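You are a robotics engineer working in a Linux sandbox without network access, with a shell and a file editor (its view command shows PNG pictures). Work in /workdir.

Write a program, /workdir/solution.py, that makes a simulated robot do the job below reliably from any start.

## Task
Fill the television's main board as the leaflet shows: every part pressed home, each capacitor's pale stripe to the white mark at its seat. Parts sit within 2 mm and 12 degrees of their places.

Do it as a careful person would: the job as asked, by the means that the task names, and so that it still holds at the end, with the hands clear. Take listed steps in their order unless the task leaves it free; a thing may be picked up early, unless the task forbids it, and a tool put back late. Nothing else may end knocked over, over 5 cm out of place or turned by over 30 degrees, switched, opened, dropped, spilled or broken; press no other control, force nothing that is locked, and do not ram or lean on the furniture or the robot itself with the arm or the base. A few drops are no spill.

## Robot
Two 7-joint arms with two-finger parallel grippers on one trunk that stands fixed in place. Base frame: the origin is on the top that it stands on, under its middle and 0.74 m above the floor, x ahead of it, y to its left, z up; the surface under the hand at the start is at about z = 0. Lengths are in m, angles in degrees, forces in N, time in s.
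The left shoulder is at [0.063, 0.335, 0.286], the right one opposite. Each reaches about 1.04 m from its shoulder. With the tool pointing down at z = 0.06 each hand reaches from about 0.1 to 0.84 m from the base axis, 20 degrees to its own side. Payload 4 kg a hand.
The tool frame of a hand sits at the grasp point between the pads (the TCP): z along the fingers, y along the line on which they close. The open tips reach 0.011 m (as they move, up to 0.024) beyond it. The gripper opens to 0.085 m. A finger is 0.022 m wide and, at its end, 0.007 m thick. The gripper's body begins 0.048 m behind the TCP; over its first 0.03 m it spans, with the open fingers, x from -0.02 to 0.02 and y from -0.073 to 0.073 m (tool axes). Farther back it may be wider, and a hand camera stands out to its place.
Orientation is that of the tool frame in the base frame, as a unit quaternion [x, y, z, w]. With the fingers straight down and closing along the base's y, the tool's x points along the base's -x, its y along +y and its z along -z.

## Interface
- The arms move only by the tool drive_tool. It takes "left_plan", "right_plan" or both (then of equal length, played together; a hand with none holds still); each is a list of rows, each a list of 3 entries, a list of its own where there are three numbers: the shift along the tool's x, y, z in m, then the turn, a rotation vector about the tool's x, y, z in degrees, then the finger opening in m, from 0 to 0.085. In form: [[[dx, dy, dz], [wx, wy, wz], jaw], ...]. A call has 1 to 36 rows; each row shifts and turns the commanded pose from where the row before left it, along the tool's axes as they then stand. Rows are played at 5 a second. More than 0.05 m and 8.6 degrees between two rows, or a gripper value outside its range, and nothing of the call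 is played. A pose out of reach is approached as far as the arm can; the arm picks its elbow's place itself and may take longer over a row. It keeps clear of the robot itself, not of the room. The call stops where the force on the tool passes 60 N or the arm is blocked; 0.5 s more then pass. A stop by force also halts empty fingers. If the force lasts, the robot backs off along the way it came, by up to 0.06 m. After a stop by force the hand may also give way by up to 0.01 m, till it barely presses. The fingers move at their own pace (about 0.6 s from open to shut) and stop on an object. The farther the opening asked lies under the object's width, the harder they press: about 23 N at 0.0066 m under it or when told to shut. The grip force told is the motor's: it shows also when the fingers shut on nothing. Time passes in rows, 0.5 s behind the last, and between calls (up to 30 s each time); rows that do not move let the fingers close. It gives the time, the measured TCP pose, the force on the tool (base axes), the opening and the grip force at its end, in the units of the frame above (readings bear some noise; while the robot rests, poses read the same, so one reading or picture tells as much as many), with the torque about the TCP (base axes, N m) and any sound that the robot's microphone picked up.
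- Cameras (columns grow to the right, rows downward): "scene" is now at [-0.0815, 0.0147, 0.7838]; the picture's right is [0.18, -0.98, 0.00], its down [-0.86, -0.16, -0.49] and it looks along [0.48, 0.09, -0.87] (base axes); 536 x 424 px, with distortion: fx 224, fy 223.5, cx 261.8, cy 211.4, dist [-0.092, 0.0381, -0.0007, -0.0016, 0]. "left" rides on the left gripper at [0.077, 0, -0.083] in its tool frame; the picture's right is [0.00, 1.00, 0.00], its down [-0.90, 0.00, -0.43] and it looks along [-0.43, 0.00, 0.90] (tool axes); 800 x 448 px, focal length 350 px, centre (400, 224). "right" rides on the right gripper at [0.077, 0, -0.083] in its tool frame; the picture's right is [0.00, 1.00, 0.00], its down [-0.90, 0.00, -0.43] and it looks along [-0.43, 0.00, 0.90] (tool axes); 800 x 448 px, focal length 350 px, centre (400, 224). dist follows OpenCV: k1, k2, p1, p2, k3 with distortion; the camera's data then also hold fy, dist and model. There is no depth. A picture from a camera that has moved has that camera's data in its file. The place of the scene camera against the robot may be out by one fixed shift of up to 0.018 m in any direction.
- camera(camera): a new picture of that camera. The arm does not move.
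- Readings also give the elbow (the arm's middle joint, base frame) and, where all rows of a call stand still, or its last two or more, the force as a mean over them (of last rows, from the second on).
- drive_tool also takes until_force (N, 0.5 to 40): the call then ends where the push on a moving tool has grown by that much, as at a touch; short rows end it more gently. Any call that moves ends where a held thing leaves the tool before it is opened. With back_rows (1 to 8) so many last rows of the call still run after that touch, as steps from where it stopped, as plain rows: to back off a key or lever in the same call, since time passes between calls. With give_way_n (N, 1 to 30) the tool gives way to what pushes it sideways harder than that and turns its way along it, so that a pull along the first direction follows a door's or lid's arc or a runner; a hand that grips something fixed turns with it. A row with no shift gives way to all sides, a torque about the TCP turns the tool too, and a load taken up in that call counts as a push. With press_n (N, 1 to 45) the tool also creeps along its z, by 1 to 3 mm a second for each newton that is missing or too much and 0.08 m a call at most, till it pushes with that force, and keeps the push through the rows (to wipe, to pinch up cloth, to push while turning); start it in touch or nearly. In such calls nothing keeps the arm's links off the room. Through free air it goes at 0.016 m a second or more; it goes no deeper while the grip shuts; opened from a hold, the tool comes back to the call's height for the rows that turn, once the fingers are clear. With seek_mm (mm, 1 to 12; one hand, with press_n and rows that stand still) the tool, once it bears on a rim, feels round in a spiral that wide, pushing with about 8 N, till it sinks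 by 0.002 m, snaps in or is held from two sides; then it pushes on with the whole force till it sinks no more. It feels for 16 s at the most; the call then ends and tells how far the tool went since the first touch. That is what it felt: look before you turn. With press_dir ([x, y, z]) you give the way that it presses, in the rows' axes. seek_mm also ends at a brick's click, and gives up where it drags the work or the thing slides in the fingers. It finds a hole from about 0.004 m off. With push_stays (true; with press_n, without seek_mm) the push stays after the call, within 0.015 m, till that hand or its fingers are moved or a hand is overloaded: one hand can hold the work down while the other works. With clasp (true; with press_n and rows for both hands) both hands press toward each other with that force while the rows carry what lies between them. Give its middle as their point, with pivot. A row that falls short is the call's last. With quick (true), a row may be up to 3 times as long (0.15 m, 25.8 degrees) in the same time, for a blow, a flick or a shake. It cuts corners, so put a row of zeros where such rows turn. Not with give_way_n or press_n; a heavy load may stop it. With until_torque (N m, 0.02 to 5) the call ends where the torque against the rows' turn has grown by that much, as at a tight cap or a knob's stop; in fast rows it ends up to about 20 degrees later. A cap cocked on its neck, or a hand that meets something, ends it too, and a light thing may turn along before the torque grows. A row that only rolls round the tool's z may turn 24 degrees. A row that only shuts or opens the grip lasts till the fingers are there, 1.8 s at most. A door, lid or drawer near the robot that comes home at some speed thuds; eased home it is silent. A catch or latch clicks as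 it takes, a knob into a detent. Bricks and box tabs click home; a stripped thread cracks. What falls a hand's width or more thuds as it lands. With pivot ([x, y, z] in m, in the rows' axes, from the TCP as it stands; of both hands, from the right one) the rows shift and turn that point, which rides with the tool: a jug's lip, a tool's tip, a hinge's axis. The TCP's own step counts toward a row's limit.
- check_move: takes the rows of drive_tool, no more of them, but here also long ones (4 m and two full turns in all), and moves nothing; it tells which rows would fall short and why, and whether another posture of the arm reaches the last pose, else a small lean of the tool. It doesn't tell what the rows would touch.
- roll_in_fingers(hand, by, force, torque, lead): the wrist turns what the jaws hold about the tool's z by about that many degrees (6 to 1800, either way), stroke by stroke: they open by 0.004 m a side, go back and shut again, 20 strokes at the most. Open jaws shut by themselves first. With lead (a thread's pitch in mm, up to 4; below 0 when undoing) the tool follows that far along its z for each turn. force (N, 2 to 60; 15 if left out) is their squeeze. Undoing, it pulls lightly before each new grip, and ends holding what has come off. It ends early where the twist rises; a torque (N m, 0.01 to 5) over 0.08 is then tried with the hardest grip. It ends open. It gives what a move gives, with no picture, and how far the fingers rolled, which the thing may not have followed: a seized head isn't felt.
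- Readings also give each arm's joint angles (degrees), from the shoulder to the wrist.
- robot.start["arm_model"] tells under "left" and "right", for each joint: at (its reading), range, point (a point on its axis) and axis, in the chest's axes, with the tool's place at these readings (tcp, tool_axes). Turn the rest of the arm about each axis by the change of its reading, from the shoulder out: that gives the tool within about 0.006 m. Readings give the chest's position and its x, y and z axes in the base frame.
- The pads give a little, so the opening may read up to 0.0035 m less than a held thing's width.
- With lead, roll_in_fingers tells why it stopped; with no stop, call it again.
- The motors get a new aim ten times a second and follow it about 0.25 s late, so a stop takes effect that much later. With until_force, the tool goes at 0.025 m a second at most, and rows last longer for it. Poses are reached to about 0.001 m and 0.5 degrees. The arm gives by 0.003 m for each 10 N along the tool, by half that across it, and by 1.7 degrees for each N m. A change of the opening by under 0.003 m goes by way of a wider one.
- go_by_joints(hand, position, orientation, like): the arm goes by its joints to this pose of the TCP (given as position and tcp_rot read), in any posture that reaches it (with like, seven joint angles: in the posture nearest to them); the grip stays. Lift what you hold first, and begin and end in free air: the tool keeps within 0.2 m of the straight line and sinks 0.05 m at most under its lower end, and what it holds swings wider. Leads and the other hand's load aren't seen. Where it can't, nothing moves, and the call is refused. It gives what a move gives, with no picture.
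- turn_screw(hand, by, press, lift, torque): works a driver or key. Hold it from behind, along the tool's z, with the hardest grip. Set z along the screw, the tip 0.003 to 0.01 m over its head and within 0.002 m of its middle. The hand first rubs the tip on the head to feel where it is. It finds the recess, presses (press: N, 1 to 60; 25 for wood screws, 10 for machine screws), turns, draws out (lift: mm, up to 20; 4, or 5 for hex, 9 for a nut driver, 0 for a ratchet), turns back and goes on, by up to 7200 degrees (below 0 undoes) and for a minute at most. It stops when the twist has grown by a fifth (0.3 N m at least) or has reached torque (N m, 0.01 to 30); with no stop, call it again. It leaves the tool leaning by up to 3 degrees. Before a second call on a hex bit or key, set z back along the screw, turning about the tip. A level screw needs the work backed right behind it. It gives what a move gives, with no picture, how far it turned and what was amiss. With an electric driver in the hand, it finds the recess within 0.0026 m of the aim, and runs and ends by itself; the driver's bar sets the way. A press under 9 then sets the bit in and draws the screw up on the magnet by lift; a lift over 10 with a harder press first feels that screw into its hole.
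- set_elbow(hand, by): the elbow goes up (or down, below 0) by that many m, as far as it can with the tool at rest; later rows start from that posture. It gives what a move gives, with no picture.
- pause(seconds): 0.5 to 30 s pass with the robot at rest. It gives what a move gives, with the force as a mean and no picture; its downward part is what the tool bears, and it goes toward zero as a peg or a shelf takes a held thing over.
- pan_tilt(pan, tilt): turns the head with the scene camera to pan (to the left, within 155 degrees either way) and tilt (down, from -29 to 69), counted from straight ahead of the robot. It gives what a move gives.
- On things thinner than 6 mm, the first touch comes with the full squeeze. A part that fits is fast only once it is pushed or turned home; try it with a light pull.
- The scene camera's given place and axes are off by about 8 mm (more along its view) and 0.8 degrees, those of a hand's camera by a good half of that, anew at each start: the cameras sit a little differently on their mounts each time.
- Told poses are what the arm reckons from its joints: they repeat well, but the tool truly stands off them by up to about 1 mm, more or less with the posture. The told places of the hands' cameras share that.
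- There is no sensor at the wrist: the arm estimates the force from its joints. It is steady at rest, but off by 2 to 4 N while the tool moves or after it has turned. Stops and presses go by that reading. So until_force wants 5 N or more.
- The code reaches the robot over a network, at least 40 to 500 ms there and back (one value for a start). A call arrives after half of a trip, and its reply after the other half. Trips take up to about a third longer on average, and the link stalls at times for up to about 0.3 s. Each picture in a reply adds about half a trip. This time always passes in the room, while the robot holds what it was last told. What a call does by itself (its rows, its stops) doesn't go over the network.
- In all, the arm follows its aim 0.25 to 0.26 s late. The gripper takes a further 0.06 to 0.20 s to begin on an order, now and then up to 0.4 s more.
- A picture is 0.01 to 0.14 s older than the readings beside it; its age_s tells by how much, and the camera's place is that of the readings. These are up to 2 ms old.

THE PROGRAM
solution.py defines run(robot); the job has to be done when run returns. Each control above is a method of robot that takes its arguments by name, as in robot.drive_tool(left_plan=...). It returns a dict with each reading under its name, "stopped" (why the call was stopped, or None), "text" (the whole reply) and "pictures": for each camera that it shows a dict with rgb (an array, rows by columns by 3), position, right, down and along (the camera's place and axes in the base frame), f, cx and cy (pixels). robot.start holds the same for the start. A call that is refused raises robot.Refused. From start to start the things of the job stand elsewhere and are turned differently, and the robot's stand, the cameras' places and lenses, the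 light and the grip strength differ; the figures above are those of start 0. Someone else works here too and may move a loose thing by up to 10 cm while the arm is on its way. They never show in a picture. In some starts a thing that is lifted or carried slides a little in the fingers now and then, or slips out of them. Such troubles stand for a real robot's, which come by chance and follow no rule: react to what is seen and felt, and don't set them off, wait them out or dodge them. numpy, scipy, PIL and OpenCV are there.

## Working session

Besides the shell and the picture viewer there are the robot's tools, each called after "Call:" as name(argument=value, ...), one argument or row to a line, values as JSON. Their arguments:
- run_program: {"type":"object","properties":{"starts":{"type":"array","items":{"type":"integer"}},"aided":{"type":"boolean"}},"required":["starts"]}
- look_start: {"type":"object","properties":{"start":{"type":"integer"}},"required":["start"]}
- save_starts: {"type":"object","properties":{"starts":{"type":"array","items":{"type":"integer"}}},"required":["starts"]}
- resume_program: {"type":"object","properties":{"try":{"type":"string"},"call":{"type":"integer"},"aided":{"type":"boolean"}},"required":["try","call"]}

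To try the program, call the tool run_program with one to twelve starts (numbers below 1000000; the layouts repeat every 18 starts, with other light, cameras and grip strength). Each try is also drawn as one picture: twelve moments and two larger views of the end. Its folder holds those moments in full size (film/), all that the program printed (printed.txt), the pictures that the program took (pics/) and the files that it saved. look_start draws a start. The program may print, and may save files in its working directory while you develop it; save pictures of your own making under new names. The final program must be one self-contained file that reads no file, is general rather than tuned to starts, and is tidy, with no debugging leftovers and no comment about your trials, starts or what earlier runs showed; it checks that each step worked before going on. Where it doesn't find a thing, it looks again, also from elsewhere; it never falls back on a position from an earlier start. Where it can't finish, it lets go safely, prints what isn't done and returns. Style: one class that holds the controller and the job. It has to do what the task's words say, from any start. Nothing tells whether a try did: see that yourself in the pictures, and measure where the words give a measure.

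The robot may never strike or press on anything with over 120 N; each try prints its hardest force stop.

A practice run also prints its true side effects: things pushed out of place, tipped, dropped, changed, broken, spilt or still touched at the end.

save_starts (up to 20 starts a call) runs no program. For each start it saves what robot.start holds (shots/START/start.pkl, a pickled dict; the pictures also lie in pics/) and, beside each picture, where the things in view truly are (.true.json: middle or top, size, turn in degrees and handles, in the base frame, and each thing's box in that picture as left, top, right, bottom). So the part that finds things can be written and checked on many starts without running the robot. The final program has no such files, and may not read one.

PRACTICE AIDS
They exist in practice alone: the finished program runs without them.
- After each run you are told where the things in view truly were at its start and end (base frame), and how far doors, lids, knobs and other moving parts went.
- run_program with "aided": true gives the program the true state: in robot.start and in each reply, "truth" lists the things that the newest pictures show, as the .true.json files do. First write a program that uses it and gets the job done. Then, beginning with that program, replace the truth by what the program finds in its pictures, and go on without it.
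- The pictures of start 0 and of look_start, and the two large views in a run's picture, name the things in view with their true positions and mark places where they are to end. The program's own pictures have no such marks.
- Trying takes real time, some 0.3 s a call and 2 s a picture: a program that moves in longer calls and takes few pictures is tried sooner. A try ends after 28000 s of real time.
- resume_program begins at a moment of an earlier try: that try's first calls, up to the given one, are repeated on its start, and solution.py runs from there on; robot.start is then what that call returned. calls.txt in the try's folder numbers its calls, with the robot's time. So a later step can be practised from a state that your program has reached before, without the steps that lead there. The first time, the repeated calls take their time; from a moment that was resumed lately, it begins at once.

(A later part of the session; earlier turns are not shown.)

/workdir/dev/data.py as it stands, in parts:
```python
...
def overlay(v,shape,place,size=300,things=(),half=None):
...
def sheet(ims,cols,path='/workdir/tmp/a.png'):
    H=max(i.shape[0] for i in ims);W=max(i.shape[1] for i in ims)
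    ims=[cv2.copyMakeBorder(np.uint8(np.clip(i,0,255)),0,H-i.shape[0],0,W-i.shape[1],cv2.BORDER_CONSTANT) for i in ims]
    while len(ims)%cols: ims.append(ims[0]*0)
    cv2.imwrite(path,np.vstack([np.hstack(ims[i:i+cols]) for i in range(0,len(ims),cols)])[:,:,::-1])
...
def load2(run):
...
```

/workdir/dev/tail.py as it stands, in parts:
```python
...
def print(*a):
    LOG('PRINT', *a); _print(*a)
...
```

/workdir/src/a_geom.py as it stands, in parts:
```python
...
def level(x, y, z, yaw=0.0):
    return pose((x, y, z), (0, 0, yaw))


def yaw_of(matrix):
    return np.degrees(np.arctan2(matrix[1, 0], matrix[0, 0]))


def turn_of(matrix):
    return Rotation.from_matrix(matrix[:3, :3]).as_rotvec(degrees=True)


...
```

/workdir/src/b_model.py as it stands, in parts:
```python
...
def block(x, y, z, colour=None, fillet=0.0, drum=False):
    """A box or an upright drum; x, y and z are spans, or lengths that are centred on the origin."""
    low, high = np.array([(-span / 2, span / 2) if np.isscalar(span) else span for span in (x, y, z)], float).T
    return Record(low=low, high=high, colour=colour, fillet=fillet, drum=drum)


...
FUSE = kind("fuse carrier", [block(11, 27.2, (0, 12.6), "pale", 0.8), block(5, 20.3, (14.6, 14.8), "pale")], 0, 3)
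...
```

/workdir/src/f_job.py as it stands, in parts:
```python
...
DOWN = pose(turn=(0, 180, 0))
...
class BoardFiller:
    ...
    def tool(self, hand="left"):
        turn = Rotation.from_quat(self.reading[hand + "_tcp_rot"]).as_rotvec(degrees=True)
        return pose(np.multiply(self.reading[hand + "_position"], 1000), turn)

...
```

```bash
cd /workdir && cat src/f_job.py dev/tail.py dev/data.py
```

```text
# ---------------------------------------------------------------- the controller and the job

DOWN = pose(turn=(0, 180, 0))
SHOULDERS = {"left": (63, 335), "right": (63, -335)}
PARKED = level(330, -210, 480) @ DOWN
LOOKOUTS = [(350, 100), (450, 250), (250, -50), (250, 250), (500, 50), (600, 350)]


class Setback(Exception):
    """A step did not work; the message tells what was seen or felt."""


def raised(place, by):
    return level(0, 0, by) @ place


def at_height(place, z):
    return raised(place, z - place[2, 3])


def viewpoint(target, distance, heading, lean=0):
    """The pose of the tool at which its camera looks at the target from this distance."""
    return level(*target, heading) @ DOWN @ pose(turn=(0, lean, 0)) @ pose((0.43 * distance - 77, 0, 83 - 0.9 * distance))


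def coordinates(tool):
    """A tool pose as its position, its heading, and the two parts of its swing away from straight down."""
    turn = tool @ DOWN
    heading = np.degrees(np.arctan2(turn[1, 0] - turn[0, 1], turn[0, 0] + turn[1, 1]))
    return np.r_[tool[:3, 3], heading, turn_of(level(0, 0, 0, -heading) @ turn)[:2]]


def width_of(shape, hold):
    """How wide the shape is between the fingers when it has this pose in the tool's frame."""
    body = shape.solids[0]
    return (body.high - body.low)[np.argmax(abs(hold[1, :3]))]


class BoardFiller:
    """Looks, picks and presses with the left arm, while the right one keeps out of the way."""

    def __init__(self, robot):
        self.robot, self.reading = robot, robot.start
        self.aim = {hand: self.tool(hand) for hand in SHOULDERS}
        self.jaw = {hand: 85.0 for hand in SHOULDERS}
        self.mount = {hand: inv(self.tool(hand)) @ self.told_pose(robot.start["pictures"][hand]) for hand in SHOULDERS}
        self.mount_error = np.eye(4)
        self.board = self.printed = self.held = self.hold = None
        self.stands = {}
        self.parts = [Record(kind=shape, seat=pose(seat), stand=stand, cell=np.r_[STAND_PITCH * cell, 0], place=None,
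                             state="in its stand") for shape, seat, stand, cell in LEAFLET]

    # ------------------------------------------------------------ moving

    def tool(self, hand="left"):
        turn = Rotation.from_quat(self.reading[hand + "_tcp_rot"]).as_rotvec(degrees=True)
        return pose(np.multiply(self.reading[hand + "_position"], 1000), turn)

    def opening(self, hand="left"):
        return self.reading[hand + "_width"] * 1000

    def rows(self, goals, hand, pace, turn_pace=8.0):
        """Rows that lead through the goals, turning the way round that keeps the wrist within its range."""
        before, wrist, rows = self.aim[hand], self.reading[hand + "_joint angles"][6], []
        for goal in goals:
            start, end = coordinates(before), coordinates(goal)
            swing = np.angle(complex(*(end[:2] - SHOULDERS[hand])) / complex(*(start[:2] - SHOULDERS[hand])), deg=True)
            turn = wrap(end[3] - start[3])
            if abs(turn) > 30:
                turn = wrist + swing - wrap(wrist + swing - turn)
            end[3], wrist = start[3] + turn, wrist + swing - turn
            count = int(max(norm((end - start)[:3]) / pace, norm((end - start)[3:]) / turn_pace * 1.05)) + 1
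            for point in np.linspace(start, end, count + 1)[1:]:
                after = level(*point[:4]) @ pose(turn=(*point[4:], 0)) @ DOWN
                step, before = inv(before) @ after, after
                rows.append([(step[:3, 3] / 1000).tolist(), turn_of(step).tolist(), self.jaw[hand] / 1000])
        return rows

    def move(self, *goals, jaw=None, hand="left", pace=45.0, rest=0, **options):
        """Drives the tool through the goals, then rests for some rows. Tells whether it went all the way."""
        if jaw is not None:
            self.jaw[hand] = float(np.clip(jaw, 0, 85))
        rows = self.rows(goals, hand, pace) + [[[0, 0, 0], [0, 0, 0], self.jaw[hand] / 1000]] * rest
        for first in range(0, len(rows), 36):
            self.reading = self.robot.drive_tool(**{hand + "_plan": rows[first:first + 36]}, **options)
            if self.reading["stopped"]:
                break
        # The arm settles a little beside its aim, so a small miss is only half believed.
        aim = goals[-1] if goals else self.aim[hand]
        miss = inv(aim) @ self.tool(hand)
        arrived = not self.reading["stopped"] and norm(miss[:3, 3]) < 1.5 and norm(turn_of(miss)) < 1
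        self.aim[hand] = aim @ pose(miss[:3, 3] / 2, turn_of(miss) / 2) if arrived else self.tool(hand)
        if self.held and self.opening() < width_of(self.held.kind, self.hold) - 4:
            self.held.state, self.held = "lost", None
            raise Setback("it slipped out of the fingers")
        return not self.reading["stopped"]

    def feel(self, *goals, pace=5.0, force=8):
        """Goes slowly through the goals and stops at a touch."""
        return self.move(*goals, pace=pace, until_force=force)

    def in_reach(self, *goals):
        return "fall short" not in self.robot.check_move(left_plan=self.rows(goals, "left", 200, 45))["text"]

    def safe_height(self):
        """The height of the TCP at which the fingers and their load pass over everything."""
        load = norm(apply(self.hold, corners(self.held.kind.solids) - (0, 0, self.held.kind.pins)), axis=-1) if self.held else [0]
        tops = [apply(place, corners(solids))[:, 2].max() for place, solids in self.things(self.held)]
        return max(76, *tops) + 10 + max(27, *load)

    def travel(self, goal, jaw=None):
        """Goes over everything to the goal, or to above it where it lies low."""
        height, here = self.safe_height(), self.aim["left"]
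        way = [at_height(here, height)] * int(here[2, 3] < height - 3) + [at_height(goal, max(height, goal[2, 3]))]
        if not self.move(*way, jaw=jaw, rest=1):
            raise Setback("the arm was stopped on its way")

    # ------------------------------------------------------------ looking

    @staticmethod
    def told_pose(picture):
        axes = np.transpose([picture[name] for name in ("right", "down", "along")])
        return pose(np.multiply(picture["position"], 1000), turn_of(axes))

    def view_of(self, reply, hand):
        picture = reply["pictures"][hand]
        rgb, told = np.float32(picture["rgb"]), self.told_pose(picture)
        tool = told @ inv(self.mount[hand])
        return Record(rgb=rgb, tone=tone_of(rgb), told=told, camera=told @ self.mount_error, tool=tool, focal=picture["f"],
                      centre=np.array([picture["cx"], picture["cy"]]) - 0.5, fingers=[(tool, finger_solids(self.opening(hand)))])

    def look(self):
        return self.view_of(self.robot.camera(camera="left"), "left")

    def look_at(self, target, distance, heading, jaw=None):
        self.travel(viewpoint(target, distance, heading), None if self.held else jaw)
        return self.look()

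    def place_of(self, part):
        if part is self.held:
            return self.tool() @ self.hold
        return self.board @ part.seat if part.state == "seated" else part.place

    def things(self, but=None):
        """The poses and solids of all that is known to stand on the table or to be in the hand."""
        parts = [part for part in self.parts if part is not but and part.place is not None and part.state != "lost"]
        return [(self.board, BOARD), *[(stand, STAND) for stand in self.stands.values()],
                *[(self.place_of(part), part.kind.solids) for part in parts]]

    def spot_board(self, views):
        """Finds the empty board roughly, in these views or else by looking round the table."""
        for spot in [None, *LOOKOUTS]:
            if spot:
                self.move(viewpoint((*spot, 0), 380, -180), jaw=85, rest=1)
                views = [self.look()]
            sightings = [one for one in map(sight_empty_board, views) if one]
            if sightings:
                board = max(sightings, key=lambda one: len(one.holes)).board
                self.board = level(*board[:2, 3], BOARD_HEIGHT, yaw_of(board))
                return
        raise Setback("the main board is not to be seen")

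    def study_board(self):
        """Looks at the empty board from four sides, to learn its pose, its print and how the camera sits on the hand."""
        sightings = []
        for distance, heading, lean in [(240, 65, 0), (220, 0, 25), (210, -45, -8), (220, -115, 10)] * 3:
            self.travel(viewpoint(self.board[:3, 3], distance, yaw_of(self.board) + heading, lean), 85)
            sighting = sight_empty_board(self.look())
            if not sighting or len(sighting.holes) < 12:
                self.spot_board([])
                continue
            sightings = [*sightings[-3:], sighting]
            self.board = level(*sighting.board[:2, 3], BOARD_HEIGHT, yaw_of(sighting.board))
            if len(sightings) == 4 and (solved := solve_mount(sightings)):
                (self.mount_error, self.board), self.printed = solved, learn_print(sightings)
                return
        raise Setback("the views of the main board do not agree")

    def see_board(self, view, reach=6, turns=(0,)):
        """Updates the board's pose from the view. Tells whether the view shows it."""
        before = self.board
        self.board = search_print(view, self.printed, before, reach, turns)
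        board = fit_print(view, self.printed, self.board, self.things())
        self.board = before if board is None else board
        return board is not None

    def find_board(self):
        """Finds the board anew, from high enough to see it wherever it may have been pushed."""
        for distance, heading in ((330, -90), (330, 0), (420, -45)):
            view = self.look_at(self.board[:3, 3], distance, yaw_of(self.board) + heading, jaw=85)
            if self.see_board(view, 140, range(-40, 41)):
                return view
        raise Setback("the main board is not to be seen")

    def see_stand(self, view, square, numbers):
        """Tells which of the stands the square is, by the parts in it, and notes where these are."""
        fits = []
        for number in numbers:
            members = [part for part in self.parts if part.stand == number and part.state == "in its stand"]
            shape = assembly(STAND, [(part.cell, part.kind) for part in members])
            fits += [(fit_shape([view], shape, square @ level(0, 0, 0, turn), (4, 4, 0, 0, 0, 2), rounds=2), number, members)
                     for turn in (0, 90, 180, 270)]
        (stand, quality), number, members = max(fits, key=lambda fit: fit[0][1])
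        LOG("stand", [round(float(fit[0][1]), 2) for fit in fits], stand[:3, 3], yaw_of(stand))  #DEV
        if quality < (1 + 0.025 * len(members)) * np.median([fit[0][1] for fit in fits]):
            return None
        self.stands[number] = stand
        for part in members:
            part.place = stand @ pose(part.cell)
        return number

    def find_stands(self, numbers):
        """Looks for these stands from above the board, then from places round it."""
        missing, z = set(numbers), self.board[2, 3] - BOARD_HEIGHT + STAND_HEIGHT
        for x, y in ((0, 0), (-260, 0), (220, 0), (0, -200), (-260, -200), (0, 100)):
            view = self.look_at(apply(self.board, (x, y, 0)), 440, yaw_of(self.board) - 90, jaw=0)
            for square in wooden_squares(view, z, [(self.board, BOARD)])[:3]:
                missing.discard(self.see_stand(view, square, missing))
                if not missing:
                    return
        raise Setback("a stand with parts is not to be seen")

    def see_part(self, part, view, place, reach):
        """The part's pose within reach of this place, or None if the view does not show it there."""
        found, quality = fit_shape([view], part.kind, place, reach, self.things(part))
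        LOG("see", part.kind.name, (inv(place) @ found)[:3, 3], turn_of(inv(place) @ found), quality)  #DEV
        return found if quality > 0.42 else None

    def see_load(self, view, reach):
        """Updates how the part sits in the fingers; reach is along the part's own axes, with y across the fingers."""
        place = view.tool @ self.hold
        about = place @ level(0, 0, -self.held.kind.pins, np.degrees(np.arctan2(-self.hold[1, 0], self.hold[1, 1])))
        found, quality = fit_shape([view], self.held.kind, place, reach, about=about)
        LOG("load", (inv(about) @ found @ inv(place) @ about)[:3, 3], turn_of(inv(place) @ found), quality)  #DEV
        self.hold = inv(view.tool) @ found

    # ------------------------------------------------------------ handling one part

    def choose_grip(self, part):
        """The tool's pose in the part's frame for taking it out of its stand: upright if the arm reaches it so."""
        shape = part.kind
        for lean in (0, 12, -12, 22, -22):
            tips = shape.tips + 11 * abs(np.sin(np.radians(lean)))
            grip = level(0, 0, tips + 8, 90 * shape.across - 90) @ DOWN @ pose(turn=(0, lean, 0))
            grip = grip @ pose((0, 0, 8 - tip_reach(width_of(shape, inv(grip)))))
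            if self.in_reach(at_height(part.place @ grip, self.safe_height() + 30), part.place @ grip):
                return grip
        raise Setback("it is out of the arm's reach")

    def pick(self, part):
        """Takes the part out of its stand."""
        grip = self.choose_grip(part)
        width = width_of(part.kind, inv(grip))
        self.travel(part.place @ grip, jaw=width + 16)
        place = self.see_part(part, self.look(), part.place, (5, 5, 0, 0, 0, 5))
        if place is None:
            self.find_stands([part.stand])
            raise Setback("it is not where it stood")
        part.place, goal = place, place @ grip
        if not self.feel(raised(goal, 40), goal):
            raise Setback("the fingers met something on their way down")
        self.move(jaw=0, rest=1)
        if abs(self.opening() - width) > 2.5:
            self.move(jaw=width + 16, rest=1)
            raise Setback("the fingers did not close on it")
        self.held, self.hold, part.state = part, inv(grip), "in the hand"
        self.hold[:3, 3] = apply(inv(self.tool()), place[:3, 3]) * (1, 0, 1)

    def press(self, force, **options):
        """Presses the load straight down. Tells whether it was heard to snap in."""
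        self.move(rest=5, press_n=force, press_dir=(-self.tool()[2, :3]).tolist(), **options)
        LOG("press", force, options, (inv(self.board @ self.held.seat) @ self.place_of(self.held))[:3, 3])  #DEV
        return self.snapped()

    def snapped(self):
        return any(line.startswith("heard") and "snap" in line for line in self.reading["text"].splitlines())

    def insert(self, part):
        """Carries the part to its seat and presses it home."""
        for attempt in range(6):
            self.travel(self.board @ part.seat @ inv(self.hold))
            view = self.look()
            if attempt == 0:
                self.see_load(view, (0, 1.2, 10, 0, 0, 0))
            if not self.see_board(view):
                self.find_board()
                continue
            goal = self.board @ part.seat @ inv(self.hold)
            if not self.feel(raised(goal, 45), raised(goal, part.kind.pins + 6)):
                continue
            self.feel(raised(goal, part.kind.pins + 4), raised(goal, -2), pace=2.5, force=6)
            if self.snapped() or self.press(15):
                return
            short = self.tool()[2, 3] - goal[2, 3]
            if short < part.kind.pins - 0.5 and (self.press(26) or self.press(34)):
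                return
            self.hold = inv(self.tool()) @ raised(self.place_of(part), part.kind.pins + 0.5 - short)
            self.move(raised(self.tool(), 15), pace=8, rest=1)
            self.see_load(self.look(), (6, 0.6, 0, 0, 0, 0))
        raise Setback("it does not go into its seat")

    def release(self, part):
        """Lets go of the part and makes sure that it sits in its seat."""
        self.held, part.state = None, "seated"
        self.move(jaw=self.opening() + 8, rest=1)
        self.travel(self.tool())
        view = self.look()
        if not self.see_board(view):
            view = self.find_board()
        self.see_part(part, view, self.place_of(part), (0, 0, 8, 0, 0, 0))

    def install(self, part):
        for _ in range(3):
            try:
                if not self.held:
                    self.pick(part)
                self.insert(part)
                return self.release(part)
            except Setback as setback:
                print(f"{part.kind.name}: {setback}")
                if part.state == "lost":
                    return SURVEY(self, part)
        if self.held:
            raise Setback("stuck")

    def run(self):
        self.move(at_height(self.tool("right"), PARKED[2, 3]), PARKED, hand="right")
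        self.spot_board([self.view_of(self.robot.start, hand) for hand in SHOULDERS])
        self.study_board()
        self.find_stands({part.stand for part in self.parts})
        for part in self.parts:
            self.install(part)
        self.find_board()


def run(robot):
    BoardFiller(robot).run()


import pickle, time, traceback
np.set_printoptions(precision=2, suppress=True, linewidth=250)
LINES = []
def LOG(*a):
    LINES.append(' '.join('%.2f' % x if isinstance(x, (float, np.floating)) else str(x) for x in a))
_print = print
def print(*a):
    LOG('PRINT', *a); _print(*a)
def SURVEY(job, part):
    c = job.tool()[:3, 3] * (1, 1, 0)
    for d, h in ((400, -90), (400, 0), (260, -45)):
        job.look_at(c, d, yaw_of(job.board) + h, jaw=85)
class Spy:
    def __init__(s, robot): s.r = robot; s.start = robot.start; s.Refused = robot.Refused; s.n = 0; s.shots = []; s.job = None
    def __getattr__(s, name):
        def call(**k):
            r = getattr(s.r, name)(**k); s.n += 1; j = s.job
            if name == 'camera':
                p = dict(list(r['pictures'].values())[0]); p['png'] = cv2.imencode('.png', p.pop('rgb'))[1]
                s.shots.append(dict(n=s.n, cam=k['camera'], pic=p, truth=r.get('truth'), reading={a: b for a, b in j.reading.items() if a not in ('pictures', 'arm_model')},
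                    job=pickle.dumps({a: b for a, b in vars(j).items() if a not in ('robot', 'reading', 'printed', 'views')})))
                LOG('#%d picture %d' % (s.n, len(s.shots) - 1))
                if r.get('truth') and j.held:
                    P = j.place_of(j.held); K = j.held.kind
                    for t in r['truth']:
                        d = apply(inv(P), np.array(t['centre']) * 1000) - (0, 0, (K.height - K.pins) / 2)
                        if t['name'] == K.name and norm(d) < 25: LOG('  true load', d, 'yaw', wrap(t['yaw'] - yaw_of(P)), 'tilt', t['tilt'])
            elif name == 'check_move':
                if 'fall short' in r['text']: LOG('#%d check' % s.n, r['text'][:300])
            else:
                extra = [l[:260 if 'seek_mm' in k else 110] for l in r['text'].split('\n') if not l.startswith(('left_', 'right_', 'chest', 'head', 't:', 'left joints', 'right joints'))]
                LOG('#%d' % s.n, r['t'], name[:5], {a: (len(b) if 'plan' in a else b) for a, b in k.items() if a != 'press_dir'}, np.array(r['left_position']) * 1000, 'F', r['left_contact_force'], 'w', r['left_width'] * 1000, r['left_grip_force'], 'q7', r['left_joint angles'][6], *extra)
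            return r
        return call
def run(robot):
    spy = Spy(robot); spy.job = job = BoardFiller(spy); t = time.time()
    try: job.run()
    except Exception: print(traceback.format_exc()[-900:])
    finally:
        _print('t', job.reading['t'], 'calls', spy.n, 'pics', len(spy.shots), 'real', round(time.time() - t), 'cpu', round(time.process_time()), [p.kind.name + ' ' + p.state for p in job.parts if p.state != 'seated'])
        pickle.dump(dict(shots=spy.shots, printed=job.printed), open('shots.pkl', 'wb')); open('log.txt', 'w').write('\n'.join(LINES) + '\n')
import pickle, sys, time
for f in ('a_geom','b_model','c_board','d_parts','e_plan','f_job'):
    try: exec(open(f'/workdir/src/{f}.py').read())
    except FileNotFoundError: pass
np.set_printoptions(precision=2, suppress=True, linewidth=200)
import functools
class View:
    def __init__(s,**k): s.__dict__.update(k)
    @property
    @functools.lru_cache(24)
    def rgb(s): return np.float32(s.rgb8)
    @property
    @functools.lru_cache(24)
    def tone(s): return tone_of(s.rgb)
def overlay(v,shape,place,size=300,things=(),half=None):
    P,_=outline(shape,apply(inv(place),v.camera[:3,3]));P=apply(place,P).reshape(-1,3)
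    U=project(v,P);c=(U.min(0)+U.max(0))/2;h=half or np.ptp(U,axis=0).max()/2+6
    U=U[~hidden(v,P,[(place,shape.solids),*v.fingers,*things])]
    k=size/2/h
    im=cv2.warpAffine(v.rgb8,np.array([[k,0,size/2-k*c[0]],[0,k,size/2-k*c[1]]]),(size,size),flags=cv2.INTER_CUBIC)
    im=np.uint8((im/255)**.7*255)
    for u in (U-c)*k+size/2: cv2.circle(im,tuple(np.int32(u*16)),10,(255,0,255),-1,cv2.LINE_AA,4)
    return im
def load(f, mounts=None):
    out=[]
    for s in pickle.load(open(f,'rb')):
        h=list(s['pictures'])[0]; p=s['pictures'][h]
        told = pose(np.array(p['position']) * 1000, Rotation.from_matrix(np.array([p['right'], p['down'], p['along']]).T).as_rotvec(degrees=True))
        m=mounts[h] if mounts else s['mount']
        v=View(rgb8=p['rgb'], told=told, camera=told@m, focal=p['f'], centre=np.array([p['cx'], p['cy']]) - .5, tag=s.get('tag',''), truth=s.get('truth'), hand=h)
        if 'state' in s:
            st=s['state']; v.tool=pose(np.array(st[h + '_position']) * 1000, Rotation.from_quat(st[h + '_tcp_rot']).as_rotvec(degrees=True)); v.jaw=st[h+'_width']*1000
        else:
            v.tool=told@inv(np.array([[0,-.903,-.43,77],[1,0,0,0],[0,-.43,.903,-83],[0,0,0,1]])); v.jaw=85
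        v.fingers=[(v.tool,finger_solids(v.jaw))]
        out.append(v)
    return out
def sheet(ims,cols,path='/workdir/tmp/a.png'):
    H=max(i.shape[0] for i in ims);W=max(i.shape[1] for i in ims)
    ims=[cv2.copyMakeBorder(np.uint8(np.clip(i,0,255)),0,H-i.shape[0],0,W-i.shape[1],cv2.BORDER_CONSTANT) for i in ims]
    while len(ims)%cols: ims.append(ims[0]*0)
    cv2.imwrite(path,np.vstack([np.hstack(ims[i:i+cols]) for i in range(0,len(ims),cols)])[:,:,::-1])
def load_start(s):
    d=pickle.load(open(f'/workdir/shots/{s}/start.pkl','rb'));out=[]
    for h in ('left','right'):
        p=d['pictures'][h]
        told = pose(np.array(p['position']) * 1000, Rotation.from_matrix(np.array([p['right'], p['down'], p['along']]).T).as_rotvec(degrees=True))
        tool=pose(np.array(d[h + '_position']) * 1000, Rotation.from_quat(d[h + '_tcp_rot']).as_rotvec(degrees=True))
        out.append(View(rgb8=p['rgb'],told=told,camera=told,focal=p['f'],centre=np.array([p['cx'], p['cy']]) - .5,fingers=[(tool,finger_solids(85))],tool=tool,hand=h))
    return out

def LOG(*a): pass
def load2(run):
    D=pickle.load(open(f'/workdir/runs/{run}/shots.pkl','rb'));out=[]
    for s in D['shots']:
        p=s['pic'];j=BoardFiller.__new__(BoardFiller);j.__dict__.update(pickle.loads(s['job']));j.reading=s['reading'];j.printed=D['printed']
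        told=BoardFiller.told_pose(p);h=s['cam']
        tool=told@inv(j.mount[h]) if h in j.mount else np.eye(4)
        for a,b in zip(j.parts,LEAFLET): a.kind=b[0]
        out.append(View(rgb8=cv2.imdecode(p['png'],1),told=told,camera=told@j.mount_error,tool=tool,focal=p['f'],centre=np.array([p['cx'],p['cy']])-.5,fingers=[(tool,finger_solids(j.opening()))],job=j,truth=s['truth'],n=s['n'],age=p.get('age_s')))
    return out
```

```bash
cd /workdir && ls runs runs/009_start2 && sed -n 1,120p runs/009_start2/log.txt | cut -c1-230
```

```text
runs:
002_start8
003_start8
004_start5
005_start9
006_start9
007_start9
008_start5
009_start10
009_start2

runs/009_start2:
calls.txt
film
film.png
log.txt
pics
printed.txt
shots.pkl
solution.py
#1 3.10 drive {'right_plan': 8} [417.2 468.1 324.9] F [0.3, 1.3, -0.4] w 85.30 0.10 q7 -145.80
#2 9.30 drive {'left_plan': 25} [435.9  99.5 259.8] F [6.3, -0.3, 5.0] w 85.30 0.00 q7 -27.30
#3 picture 0
#4 14.60 drive {'left_plan': 16} [282.7 116.1 151.8] F [4.1, -1.5, 3.6] w 85.30 0.00 q7 -141.20
#5 picture 1
#6 18.80 drive {'left_plan': 11} [265.2  62.5 130.8] F [6.8, -2.2, 2.7] w 85.30 0.00 q7 -126.30
#7 picture 2
#8 22.70 drive {'left_plan': 9} [318.2  89.3 122.4] F [5.9, -1.0, 2.9] w 85.30 0.00 q7 -44.80
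#9 picture 3
#10 26.80 drive {'left_plan': 11} [290.8  94.1 135.3] F [7.5, -1.6, 2.0] w 85.30 0.10 q7 11.20
#11 picture 4
mount [   3.14    1.5    -3.67    0.24    0.2    -0.08  292.38   87.14   19.52 -137.15    0.03    0.      0.23   -0.01    0.01   -0.11    0.      0.06    0.01   -0.02   -0.07   -0.09] [30, 27, 30, 29] 0.17
#12 30.50 drive {'left_plan': 7} [368.2   4.4 332.2] F [5.0, -2.1, 3.7] w 0.00 16.10 q7 -12.40
#13 picture 5
stand [0.33, 0.37, 0.32, 0.35, 0.45, 0.45, 0.66, 0.47] [ 111.41 -132.74   13.02] -136.75
stand [0.42, 0.36, 0.61, 0.35] [498.98 263.43  13.02] -135.00
#15 36.50 drive {'left_plan': 9} [112.8 -37.6 113.1] F [4.9, -1.9, 3.5] w 26.70 0.00 q7 -59.70
#16 picture 6
see fuse carrier [0.16 0.   0.  ] [0.   0.   0.31] 0.59
#17 41.20 drive {'left_plan': 15, 'until_force': 8} [113.1 -37.1  40.2] F [-2.0, 0.8, 0.3] w 26.70 0.10 q7 -66.80
#18 42.80 drive {'left_plan': 1} [113.1 -37.7  40.4] F [0.0, 0.8, -0.1] w 11.20 22.50 q7 -66.80
#19 45.20 drive {'left_plan': 7} [193.5  79.3 123.2] F [0.9, 0.4, 0.1] w 11.20 22.80 q7 -37.70
#20 picture 7
  true load [-0.06 -2.38  0.78] yaw 0.13 tilt 0
load [-0.   -0.12 -2.5 ] [ 0.  0. -0.] 0.44
board [292.54  87.19] -137.15 16581 0.94
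#21 50.00 drive {'left_plan': 13, 'until_force': 8} [193.2  79.2  61.4] F [-1.3, -0.2, 3.4] w 10.80 22.50 q7 -50.00
#22 52.20 drive {'left_plan': 6, 'until_force': 6} [194.4  78.1  51.5] F [1.3, -0.6, -3.6] w 10.80 22.90 q7 -50.90 stopped in row 6 (left hand): the force on the tool changed by as much as was asked; the commanded pose now li
#23 54.10 drive {'left_plan': 5, 'press_n': 15} [194.1  78.3  47.2] F [2.0, 1.2, 13.6] w 10.80 22.70 q7 -51.70 heard: snap
press 15 {} [ 0.07  0.73 -2.2 ]
#24 55.90 drive {'left_plan': 1} [194.   78.4  47.2] F [-0.2, 0.9, -2.2] w 19.20 0.00 q7 -51.70
#25 57.60 drive {'left_plan': 4} [193.5  79.1 108. ] F [0.4, -1.2, -2.2] w 19.20 0.00 q7 -40.30
#26 picture 8
board [292.27  87.09] -137.14 15160 0.92
see fuse carrier [ 0. -0.  0.] [ 0.  0. -0.] 0.62
#28 62.00 drive {'left_plan': 9} [  63.8 -178.3  114. ] F [2.8, 0.4, -1.0] w 27.20 0.10 q7 -63.50
#29 picture 9
see fuse carrier [ 0.12 -0.47  0.  ] [0.   0.   0.43] 0.61
#30 66.70 drive {'left_plan': 15, 'until_force': 8} [  63.4 -177.8   40.2] F [-1.1, 0.4, 0.9] w 27.20 0.00 q7 -66.80
#31 68.30 drive {'left_plan': 1} [  63.5 -178.    40.6] F [0.5, 0.7, 0.5] w 11.20 22.90 q7 -66.80
#32 71.00 drive {'left_plan': 9} [168.7  54.7 124.5] F [-2.1, -0.9, -1.2] w 11.20 22.80 q7 -43.60
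#33 picture 10
  true load [-0.3  -0.68  0.68] yaw 0.29 tilt 0
load [-0.   -0.08 -3.83] [ 0.  0. -0.] 0.44
board [292.31  87.11] -137.14 14314 0.92
#34 75.60 drive {'left_plan': 13, 'until_force': 8} [168.8  54.   62.7] F [1.0, 2.1, 0.4] w 10.80 22.70 q7 -54.00
#35 77.80 drive {'left_plan': 6, 'until_force': 6} [168.7  54.1  52.9] F [-1.6, -1.3, -0.3] w 10.80 23.40 q7 -55.70 stopped in row 6 (left hand): the force on the tool changed by as much as was asked; the commanded pose now li
#36 79.80 drive {'left_plan': 5, 'press_n': 15} [168.2  54.3  47.6] F [-0.2, 3.6, 15.6] w 10.80 23.00 q7 -56.60 heard: snap
press 15 {} [ 0.22  0.1  -3.34]
#37 81.50 drive {'left_plan': 1} [168.2  54.3  47.6] F [0.7, 1.7, 3.7] w 19.20 0.10 q7 -56.50
#38 83.30 drive {'left_plan': 4} [168.3  53.7 109.2] F [-0.4, -2.3, 0.2] w 19.20 0.00 q7 -46.00
#39 picture 11
board [292.16  87.2 ] -137.14 12680 0.91
see fuse carrier [0.  0.  0.2] [ 0.  0. -0.] 0.60
#41 88.10 drive {'left_plan': 11} [499.2 264.5 114. ] F [-1.2, 0.0, 0.1] w 30.00 0.10 q7 14.10
#42 picture 12
see coil can [-0.62 -0.16  0.  ] [0.   0.   0.16] 0.61
#43 93.00 drive {'left_plan': 16, 'until_force': 8} [499.  264.4  42.4] F [-1.7, -0.9, 1.1] w 30.00 0.10 q7 9.50
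#44 94.50 drive {'left_plan': 1} [499.2 264.4  42.8] F [-1.6, -0.8, 1.3] w 14.00 22.50 q7 9.50
#45 97.30 drive {'left_plan': 9} [312.8 117.6 124.3] F [-0.2, 0.3, -0.2] w 14.00 23.20 q7 -15.30
#46 picture 13
  true load [-0.4  -0.46 -0.42] yaw 1.13 tilt 0
load [ 0.   -0.08  2.5 ] [-0.  0. -0.] 0.62
board [292.39  87.05] -137.14 19626 0.92
#47 102.10 drive {'left_plan': 14, 'until_force': 8} [312.8 117.7  59.2] F [-0.5, -0.3, 2.0] w 14.00 22.50 q7 -25.30
#48 104.00 drive {'left_plan': 6, 'until_force': 6} [313.3 117.6  53.6] F [-0.4, -0.5, -1.0] w 14.00 22.60 q7 -25.90 stopped in row 5 (left hand): the force on the tool changed by as much as was asked; the commanded pose now li
#49 105.90 drive {'left_plan': 5, 'press_n': 15} [313.3 117.5  49.5] F [-3.0, 1.2, 16.9] w 14.00 23.20 q7 -26.50 heard: snap
press 15 {} [-0.22  0.22  2.7 ]
#50 108.30 drive {'left_plan': 1} [313.4 117.4  49.5] F [0.4, -1.3, 0.9] w 22.00 0.10 q7 -26.30
#51 110.00 drive {'left_plan': 4} [313.5 117.8 108. ] F [-0.9, 0.0, -2.0] w 22.00 0.00 q7 -18.40
#52 picture 14
board [292.42  86.83] -137.15 18966 0.91
see coil can [0.  0.  0.2] [ 0.  0. -0.] 0.65
#54 113.80 drive {'left_plan': 6} [404.7 265.7 113. ] F [-0.4, -1.5, -0.4] w 30.00 0.10 q7 10.00
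#55 picture 15
see coil can [-0.47 -0.31  0.  ] [0.   0.   1.09] 0.60
#56 118.70 drive {'left_plan': 16, 'until_force': 8} [404.1 265.1  41.8] F [-2.2, -0.6, 0.1] w 30.00 0.10 q7 0.80
#57 120.20 drive {'left_plan': 1} [404.1 265.1  41.9] F [-1.1, -0.1, 1.3] w 14.00 22.70 q7 0.40
#58 122.80 drive {'left_plan': 8} [286.5  92.8 123.4] F [-2.9, 2.9, -1.0] w 14.00 22.70 q7 -22.70
#59 picture 16
  true load [ 0.15 -0.63  0.59] yaw 0.13 tilt 1
load [-0.    0.02  1.83] [-0.  0. -0.] 0.56
board [292.34  87.27] -137.15 18652 0.92
#60 127.50 drive {'left_plan': 14, 'until_force': 8} [287.7  93.4  58.5] F [1.1, -2.9, -0.1] w 14.00 22.90 q7 -31.50
#61 129.60 drive {'left_plan': 6, 'until_force': 6} [286.7  92.8  49.8] F [0.4, -0.1, -6.8] w 14.00 23.20 q7 -32.70 heard: snap stopped in row 6 (left hand): the force on the tool changed by as much as was asked; the commanded pos
#62 131.80 drive {'left_plan': 1} [286.7  92.8  50. ] F [-0.1, 1.5, -2.6] w 22.00 0.00 q7 -32.60
#63 133.60 drive {'left_plan': 4} [287.   93.7 115.9] F [0.2, 2.1, 0.6] w 22.00 0.10 q7 -23.50
#64 picture 17
board [292.34  86.91] -137.15 18500 0.92
see coil can [0.  0.  1.6] [ 0.  0. -0.] 0.66
#66 138.70 drive {'left_plan': 13} [ 63.8 -82.3 113.4] F [2.2, 1.4, -2.5] w 32.10 0.10 q7 -139.50
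#67 picture 18
see relay [ 0.16 -0.47  0.  ] [0. 0. 0.] 0.70
#68 143.30 drive {'left_plan': 15, 'until_force': 8} [ 63.9 -83.2  42.5] F [0.9, -1.7, 1.9] w 32.10 0.00 q7 -141.10
#69 144.80 drive {'left_plan': 1} [ 63.9 -83.1  42.4] F [0.7, -2.8, 1.8] w 16.00 22.70 q7 -141.20
#70 148.00 drive {'left_plan': 11} [285.4 163.4 124. ] F [-0.7, -1.7, 1.9] w 16.00 22.70 q7 -81.20
#71 picture 19
  true load [ 0.36 -0.67 -0.57] yaw 0.29 tilt 1
load [-0.    0.16  0.67] [-0. -0.  0.] 0.61
board [292.37  87.12] -137.17 11878 0.83
#72 152.70 drive {'left_plan': 14, 'until_force': 8} [284.2 163.4  60. ] F [0.4, 0.2, -1.4] w 16.00 22.40 q7 -84.90
#73 154.30 drive {'left_plan': 6, 'until_force': 6} [284.8 164.   56.4] F [0.1, 0.2, 1.0] w 16.00 22.70 q7 -84.90 stopped in row 3 (left hand): the force on the tool changed by as much as was asked; the commanded pose now li
#74 156.20 drive {'left_plan': 5, 'press_n': 15} [284.8 163.9  49.6] F [-2.5, 1.3, 12.0] w 16.00 22.40 q7 -84.90 heard: snap
press 15 {} [-0.02 -0.39  1.36]
#75 158.00 drive {'left_plan': 1} [284.8 164.   49.5] F [0.1, 0.3, 2.5] w 23.90 0.10 q7 -84.90
#76 159.70 drive {'left_plan': 4} [285.2 163.6 109.8] F [0.1, -0.4, -0.2] w 23.90 0.00 q7 -83.00
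#77 picture 20
board [292.43  87.16] -137.17 12965 0.82
see relay [-0. -0.  0.] [ 0.  0. -0.] 0.68
#79 164.10 drive {'left_plan': 9} [497.7 357.8 112.9] F [-2.9, 1.9, 1.8] w 24.80 0.00 q7 -41.70
#80 picture 21
see delay line [-0.78 -0.16  0.  ] [0. 0. 0.] 0.69
#81 168.80 drive {'left_plan': 15, 'until_force': 8} [497.9 359.   44.5] F [0.8, 1.0, 2.2] w 24.40 0.00 q7 -42.60
#82 170.30 drive {'left_plan': 1} [497.7 359.   44.5] F [2.3, 1.1, 0.9] w 8.80 22.90 q7 -42.70
#83 173.00 drive {'left_plan': 9} [323.7 198.7 127.9] F [0.7, -0.1, 0.5] w 8.80 23.10 q7 -72.10
#84 picture 22
  true load [-0.18  0.07  0.88] yaw 0.04 tilt 1
load [0.   0.08 1.  ] [ 0. -0.  0.] 0.63
board [292.8   87.04] -137.19 8386 0.81
#85 177.70 drive {'left_plan': 14, 'until_force': 8} [324.8 199.6  62.5] F [0.1, -2.5, 0.2] w 8.80 22.40 q7 -73.90
```

View /workdir/start0/pics/000_scene.png

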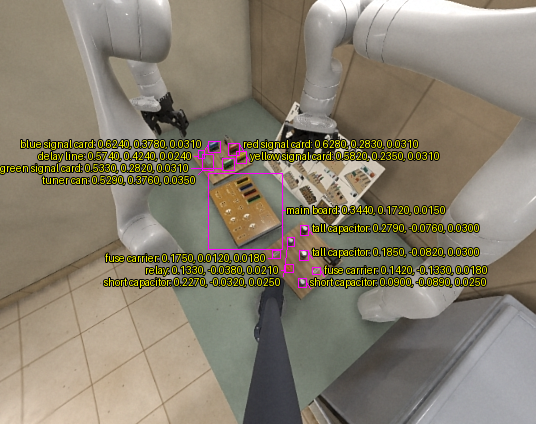

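```bash
cd /workdir && head -12 runs/009_start2/calls.txt | cut -c1-250; ls runs/009_start2/pics | head -5; grep -E "true load|^press|^see.*0\. +-?0\. +[-0-9. ]+\] \[" runs/009_start2/log.txt | cut -c1-100 | head -80
cat > tmp/t40.py <<'E'
exec(open('/workdir/dev/data.py').read())
for run in ('009_start2','009_start10'):
    V=load2(run)
    M=np.array([[0,-.9027,-.4302,76.9],[1,0,0,0],[0,-.4302,.9027,-82.2],[0,0,0,1]])
    D=[]
    for v in V:
        t=v.job.tool(); c=v.told@inv(M)
        D.append(np.r_[c[:3,3]-t[:3,3], turn_of(c@inv(t)), t[:3,3], yaw_of(t@DOWN)])
    D=np.array(D); print(D[::3]); print(D.mean(0)[:6], D.std(0)[:6])
E
python3 tmp/t40.py
```

```text
1 3.1 s drive_tool
2 9.3 s drive_tool
3 9.8 s camera
4 14.6 s drive_tool
5 15.0 s camera
6 18.8 s drive_tool
7 19.3 s camera
8 22.7 s drive_tool
9 23.1 s camera
10 26.8 s drive_tool
11 27.3 s camera
12 30.5 s drive_tool
000_left.json
000_left.png
000_right.json
000_right.png
000_scene.json
see fuse carrier [0.16 0.   0.  ] [0.   0.   0.31] 0.59
  true load [-0.06 -2.38  0.78] yaw 0.13 tilt 0
press 15 {} [ 0.07  0.73 -2.2 ]
see fuse carrier [ 0. -0.  0.] [ 0.  0. -0.] 0.62
  true load [-0.3  -0.68  0.68] yaw 0.29 tilt 0
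press 15 {} [ 0.22  0.1  -3.34]
see fuse carrier [0.  0.  0.2] [ 0.  0. -0.] 0.60
  true load [-0.4  -0.46 -0.42] yaw 1.13 tilt 0
press 15 {} [-0.22  0.22  2.7 ]
see coil can [0.  0.  0.2] [ 0.  0. -0.] 0.65
  true load [ 0.15 -0.63  0.59] yaw 0.13 tilt 1
see coil can [0.  0.  1.6] [ 0.  0. -0.] 0.66
  true load [ 0.36 -0.67 -0.57] yaw 0.29 tilt 1
press 15 {} [-0.02 -0.39  1.36]
see relay [-0. -0.  0.] [ 0.  0. -0.] 0.68
  true load [-0.18  0.07  0.88] yaw 0.04 tilt 1
press 15 {} [-0.68  1.27  7.6 ]
  true load [ 0.08 -0.11 -0.42] yaw 0.55 tilt 0
  true load [-0.36 -0.32  0.18] yaw 0.08 tilt 1
press 15 {} [ 0.18 -0.79  0.4 ]
see delay line [ 0.    0.   -0.77] [ 0.  0. -0.] 0.70
  true load [ 0.49  0.49 -1.02] yaw -1.71 tilt 1
press 15 {} [-0.02 -0.57  2.87]
see short capacitor [0.  0.  1.2] [ 0.  0. -0.] 0.62
  true load [ 0.45  0.51 -0.31] yaw -1.56 tilt 1
press 15 {} [-0.05 -0.5   1.66]
see short capacitor [0.  0.  0.8] [ 0.  0. -0.] 0.62
see yellow signal card [-0.31 -0.    0.  ] [0.   0.   0.78] 0.68
  true load [-0.76 -0.76  0.23] yaw 0.18 tilt 0
press 15 {} [-0.29  0.36  8.34]
  true load [-0.26 -0.53 -2.37] yaw 0.18 tilt 0
  true load [-0.64 -1.23 -3.37] yaw 0.18 tilt 0
press 15 {} [0.08 0.3  3.3 ]
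see yellow signal card [ 0.   0.  -0.6] [0. 0. 0.] 0.58
  true load [-1.48 -1.23 -0.07] yaw 0.03 tilt 0
press 15 {} [0.14 0.54 1.82]
see blue signal card [-0.  -0.  -1.2] [0. 0. 0.] 0.64
  true load [-0.8  -0.78  0.13] yaw 0.39 tilt 0
press 15 {} [0.49 0.28 1.43]
see red signal card [ 0.   0.  -1.3] [ 0.  0. -0.] 0.58
  true load [-0.9  -0.46  0.64] yaw 0.18 tilt 0
press 15 {} [0.17 0.06 0.97]
see green signal card [-0.   0.  -0.6] [0. 0. 0.] 0.55
  true load [ 0.26 -0.3  -0.12] yaw -1.71 tilt 0
press 15 {} [-0.01 -1.06  2.94]
see tall capacitor [-0. -0.  1.] [0. 0. 0.] 0.61
  true load [ 0.46 -0.2  -0.31] yaw -0.96 tilt 0
press 15 {} [ 0.22 -0.61  0.97]
see tall capacitor [0.  0.  0.5] [ 0.  0. -0.] 0.61
press 15 {} [0.15 0.36 2.4 ]
see heat sink [-0.   -0.    0.02] [0. 0. 0.] 0.67
  true load [-0.18 -0.16 -0.02] yaw 0.18 tilt 0
press 15 {} [-0.15 -1.01  1.4 ]
see tuner can [ 0.   0.  -0.4] [ 0.  0. -0.] 0.56
press 15 {} [-0.97 -0.85  1.53]
see line transformer [ 0.  0. -1.] [ 0.  0. -0.] 0.61
[[   0.57   -0.21    0.22   -0.05   -0.02    0.12  435.9    99.5   259.8   179.66]
 [   0.75   -0.52   -0.15    0.06   -0.05   -0.01  318.2    89.3   122.4   177.81]
 [   0.99   -0.28   -0.11    0.01   -0.07   -0.07  112.8   -37.6   113.1   132.97]
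 [   0.87   -0.2     0.1    -0.1    -0.05    0.09   63.8  -178.3   114.    133.33]
 [   0.74   -0.36   -0.11    0.      0.      0.06  499.2   264.5   114.    134.82]
 [   0.39   -0.75   -0.66    0.01   -0.03    0.1   404.7   265.7   113.    134.82]
 [   0.81   -0.6     0.21   -0.09   -0.01   -0.05   63.8   -82.3   113.4  -137.18]
 [   1.15   -0.45   -0.      0.04   -0.     -0.07  497.7   357.8   112.9  -135.08]
 [   0.59   -0.5    -0.34   -0.03    0.08   -0.04  325.4   200.    128.7  -137.08]
 [   0.79   -0.78   -0.42   -0.04   -0.01   -0.08  254.9   132.6   127.7  -137.29]
 [   0.77   -1.02   -0.05   -0.15    0.07    0.07  223.8   103.5   129.3  -137.44]
 [   0.98   -0.67   -0.25   -0.02    0.01    0.    411.8   122.    150.6   132.82]
 [   0.88   -0.5     0.05    0.01    0.07   -0.08  412.1   122.7   108.1   132.82]
 [   0.92   -0.62   -0.1     0.1     0.08   -0.02  386.8    99.5   108.9   132.97]
 [   1.21   -0.61   -0.18    0.01   -0.06   -0.01  363.1    76.2   107.7   132.72]
 [   0.78   -0.17   -0.1    -0.04    0.07   -0.05  338.3    52.    107.    132.82]
 [   0.88   -0.56   -0.13   -0.01   -0.06   -0.05  250.5    56.8   110.2  -136.93]
 [   0.96   -0.36   -0.3    -0.04    0.01    0.07  213.6    23.6   106.3  -137.55]
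 [   0.91   -0.56   -0.17    0.      0.1    -0.07  306.4    22.6   106.2   132.71]
 [   0.9    -0.4    -0.11   -0.04    0.05    0.    357.5   158.    108.2  -137.18]
 [   1.09   -0.6    -0.02    0.02   -0.04   -0.    260.2   -20.4   114.3  -137.18]]
[ 0.87 -0.53 -0.06 -0.    0.03 -0.  ] [0.22 0.23 0.21 0.05 0.06 0.06]
[[  0.22   1.35   0.13  -0.11  -0.05   0.03 294.6   84.1  152.5  -73.58]
 [  0.53   0.97  -0.39  -0.14  -0.05   0.04 301.    60.2  135.5  106.27]
 [  0.26   0.86  -0.59   0.01  -0.07  -0.02 324.7   87.6  122.8  131.84]
 [  0.25   0.89  -0.32  -0.1   -0.    -0.   297.    65.3  122.4  131.48]
 [  0.46   1.04  -0.49   0.02  -0.09  -0.   294.6   70.1  123.2  131.48]
 [  0.29   1.31   0.07   0.02  -0.02  -0.   292.2   69.9  171.2  131.84]
 [  0.62   1.07   0.1   -0.07  -0.07  -0.01 294.    73.5  111.6  132.35]
 [  0.23   1.23  -0.13   0.01  -0.15  -0.06 287.5   74.9  163.9  131.48]
 [  0.33   1.03  -0.05  -0.04   0.02  -0.02 287.3   77.9  105.7  131.84]
 [  0.35   1.15  -0.16  -0.03   0.03   0.01 284.4   79.8  162.5  131.69]
 [  0.49   0.82  -0.35  -0.09   0.02  -0.01 285.7   82.7   96.4  131.69]
 [  0.4    0.86  -0.22  -0.02  -0.08  -0.07 279.2   86.4  163.6  131.69]
 [  0.23   1.2   -0.32  -0.04  -0.11  -0.13 279.    87.5   93.3  132.35]
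 [  0.76   1.03  -0.23   0.03  -0.09   0.01 273.1   93.   158.7  131.95]
 [  0.3    0.92   0.03   0.01  -0.02  -0.03 278.5   91.6   79.   132.1 ]]
[ 0.4   1.01 -0.18 -0.02 -0.06 -0.02] [0.18 0.19 0.18 0.05 0.05 0.04]
```

```bash
cd /workdir && cat > tmp/t41.py <<'E'
exec(open('/workdir/dev/data.py').read())
V=load2('009_start2')
ims=[]
for i in (7,10):
    v=V[i];j=v.job;P=j.tool()@j.hold
    ims+= [overlay(v,FUSE,P,size=450,half=70), overlay(v,FUSE,P@level(0,0,1e-3),size=450,half=70,things=[(P,[block(90,90,90)])])]
v=V[6];ims+=[overlay(v,FUSE,v.job.parts[0].place,size=450,half=50),overlay(v,FUSE,v.job.parts[0].place,size=450,half=50,things=[(v.job.parts[0].place,[block(90,90,90)])])]
sheet(ims,4)
E
python3 tmp/t41.py
```

```text
(no output)
```

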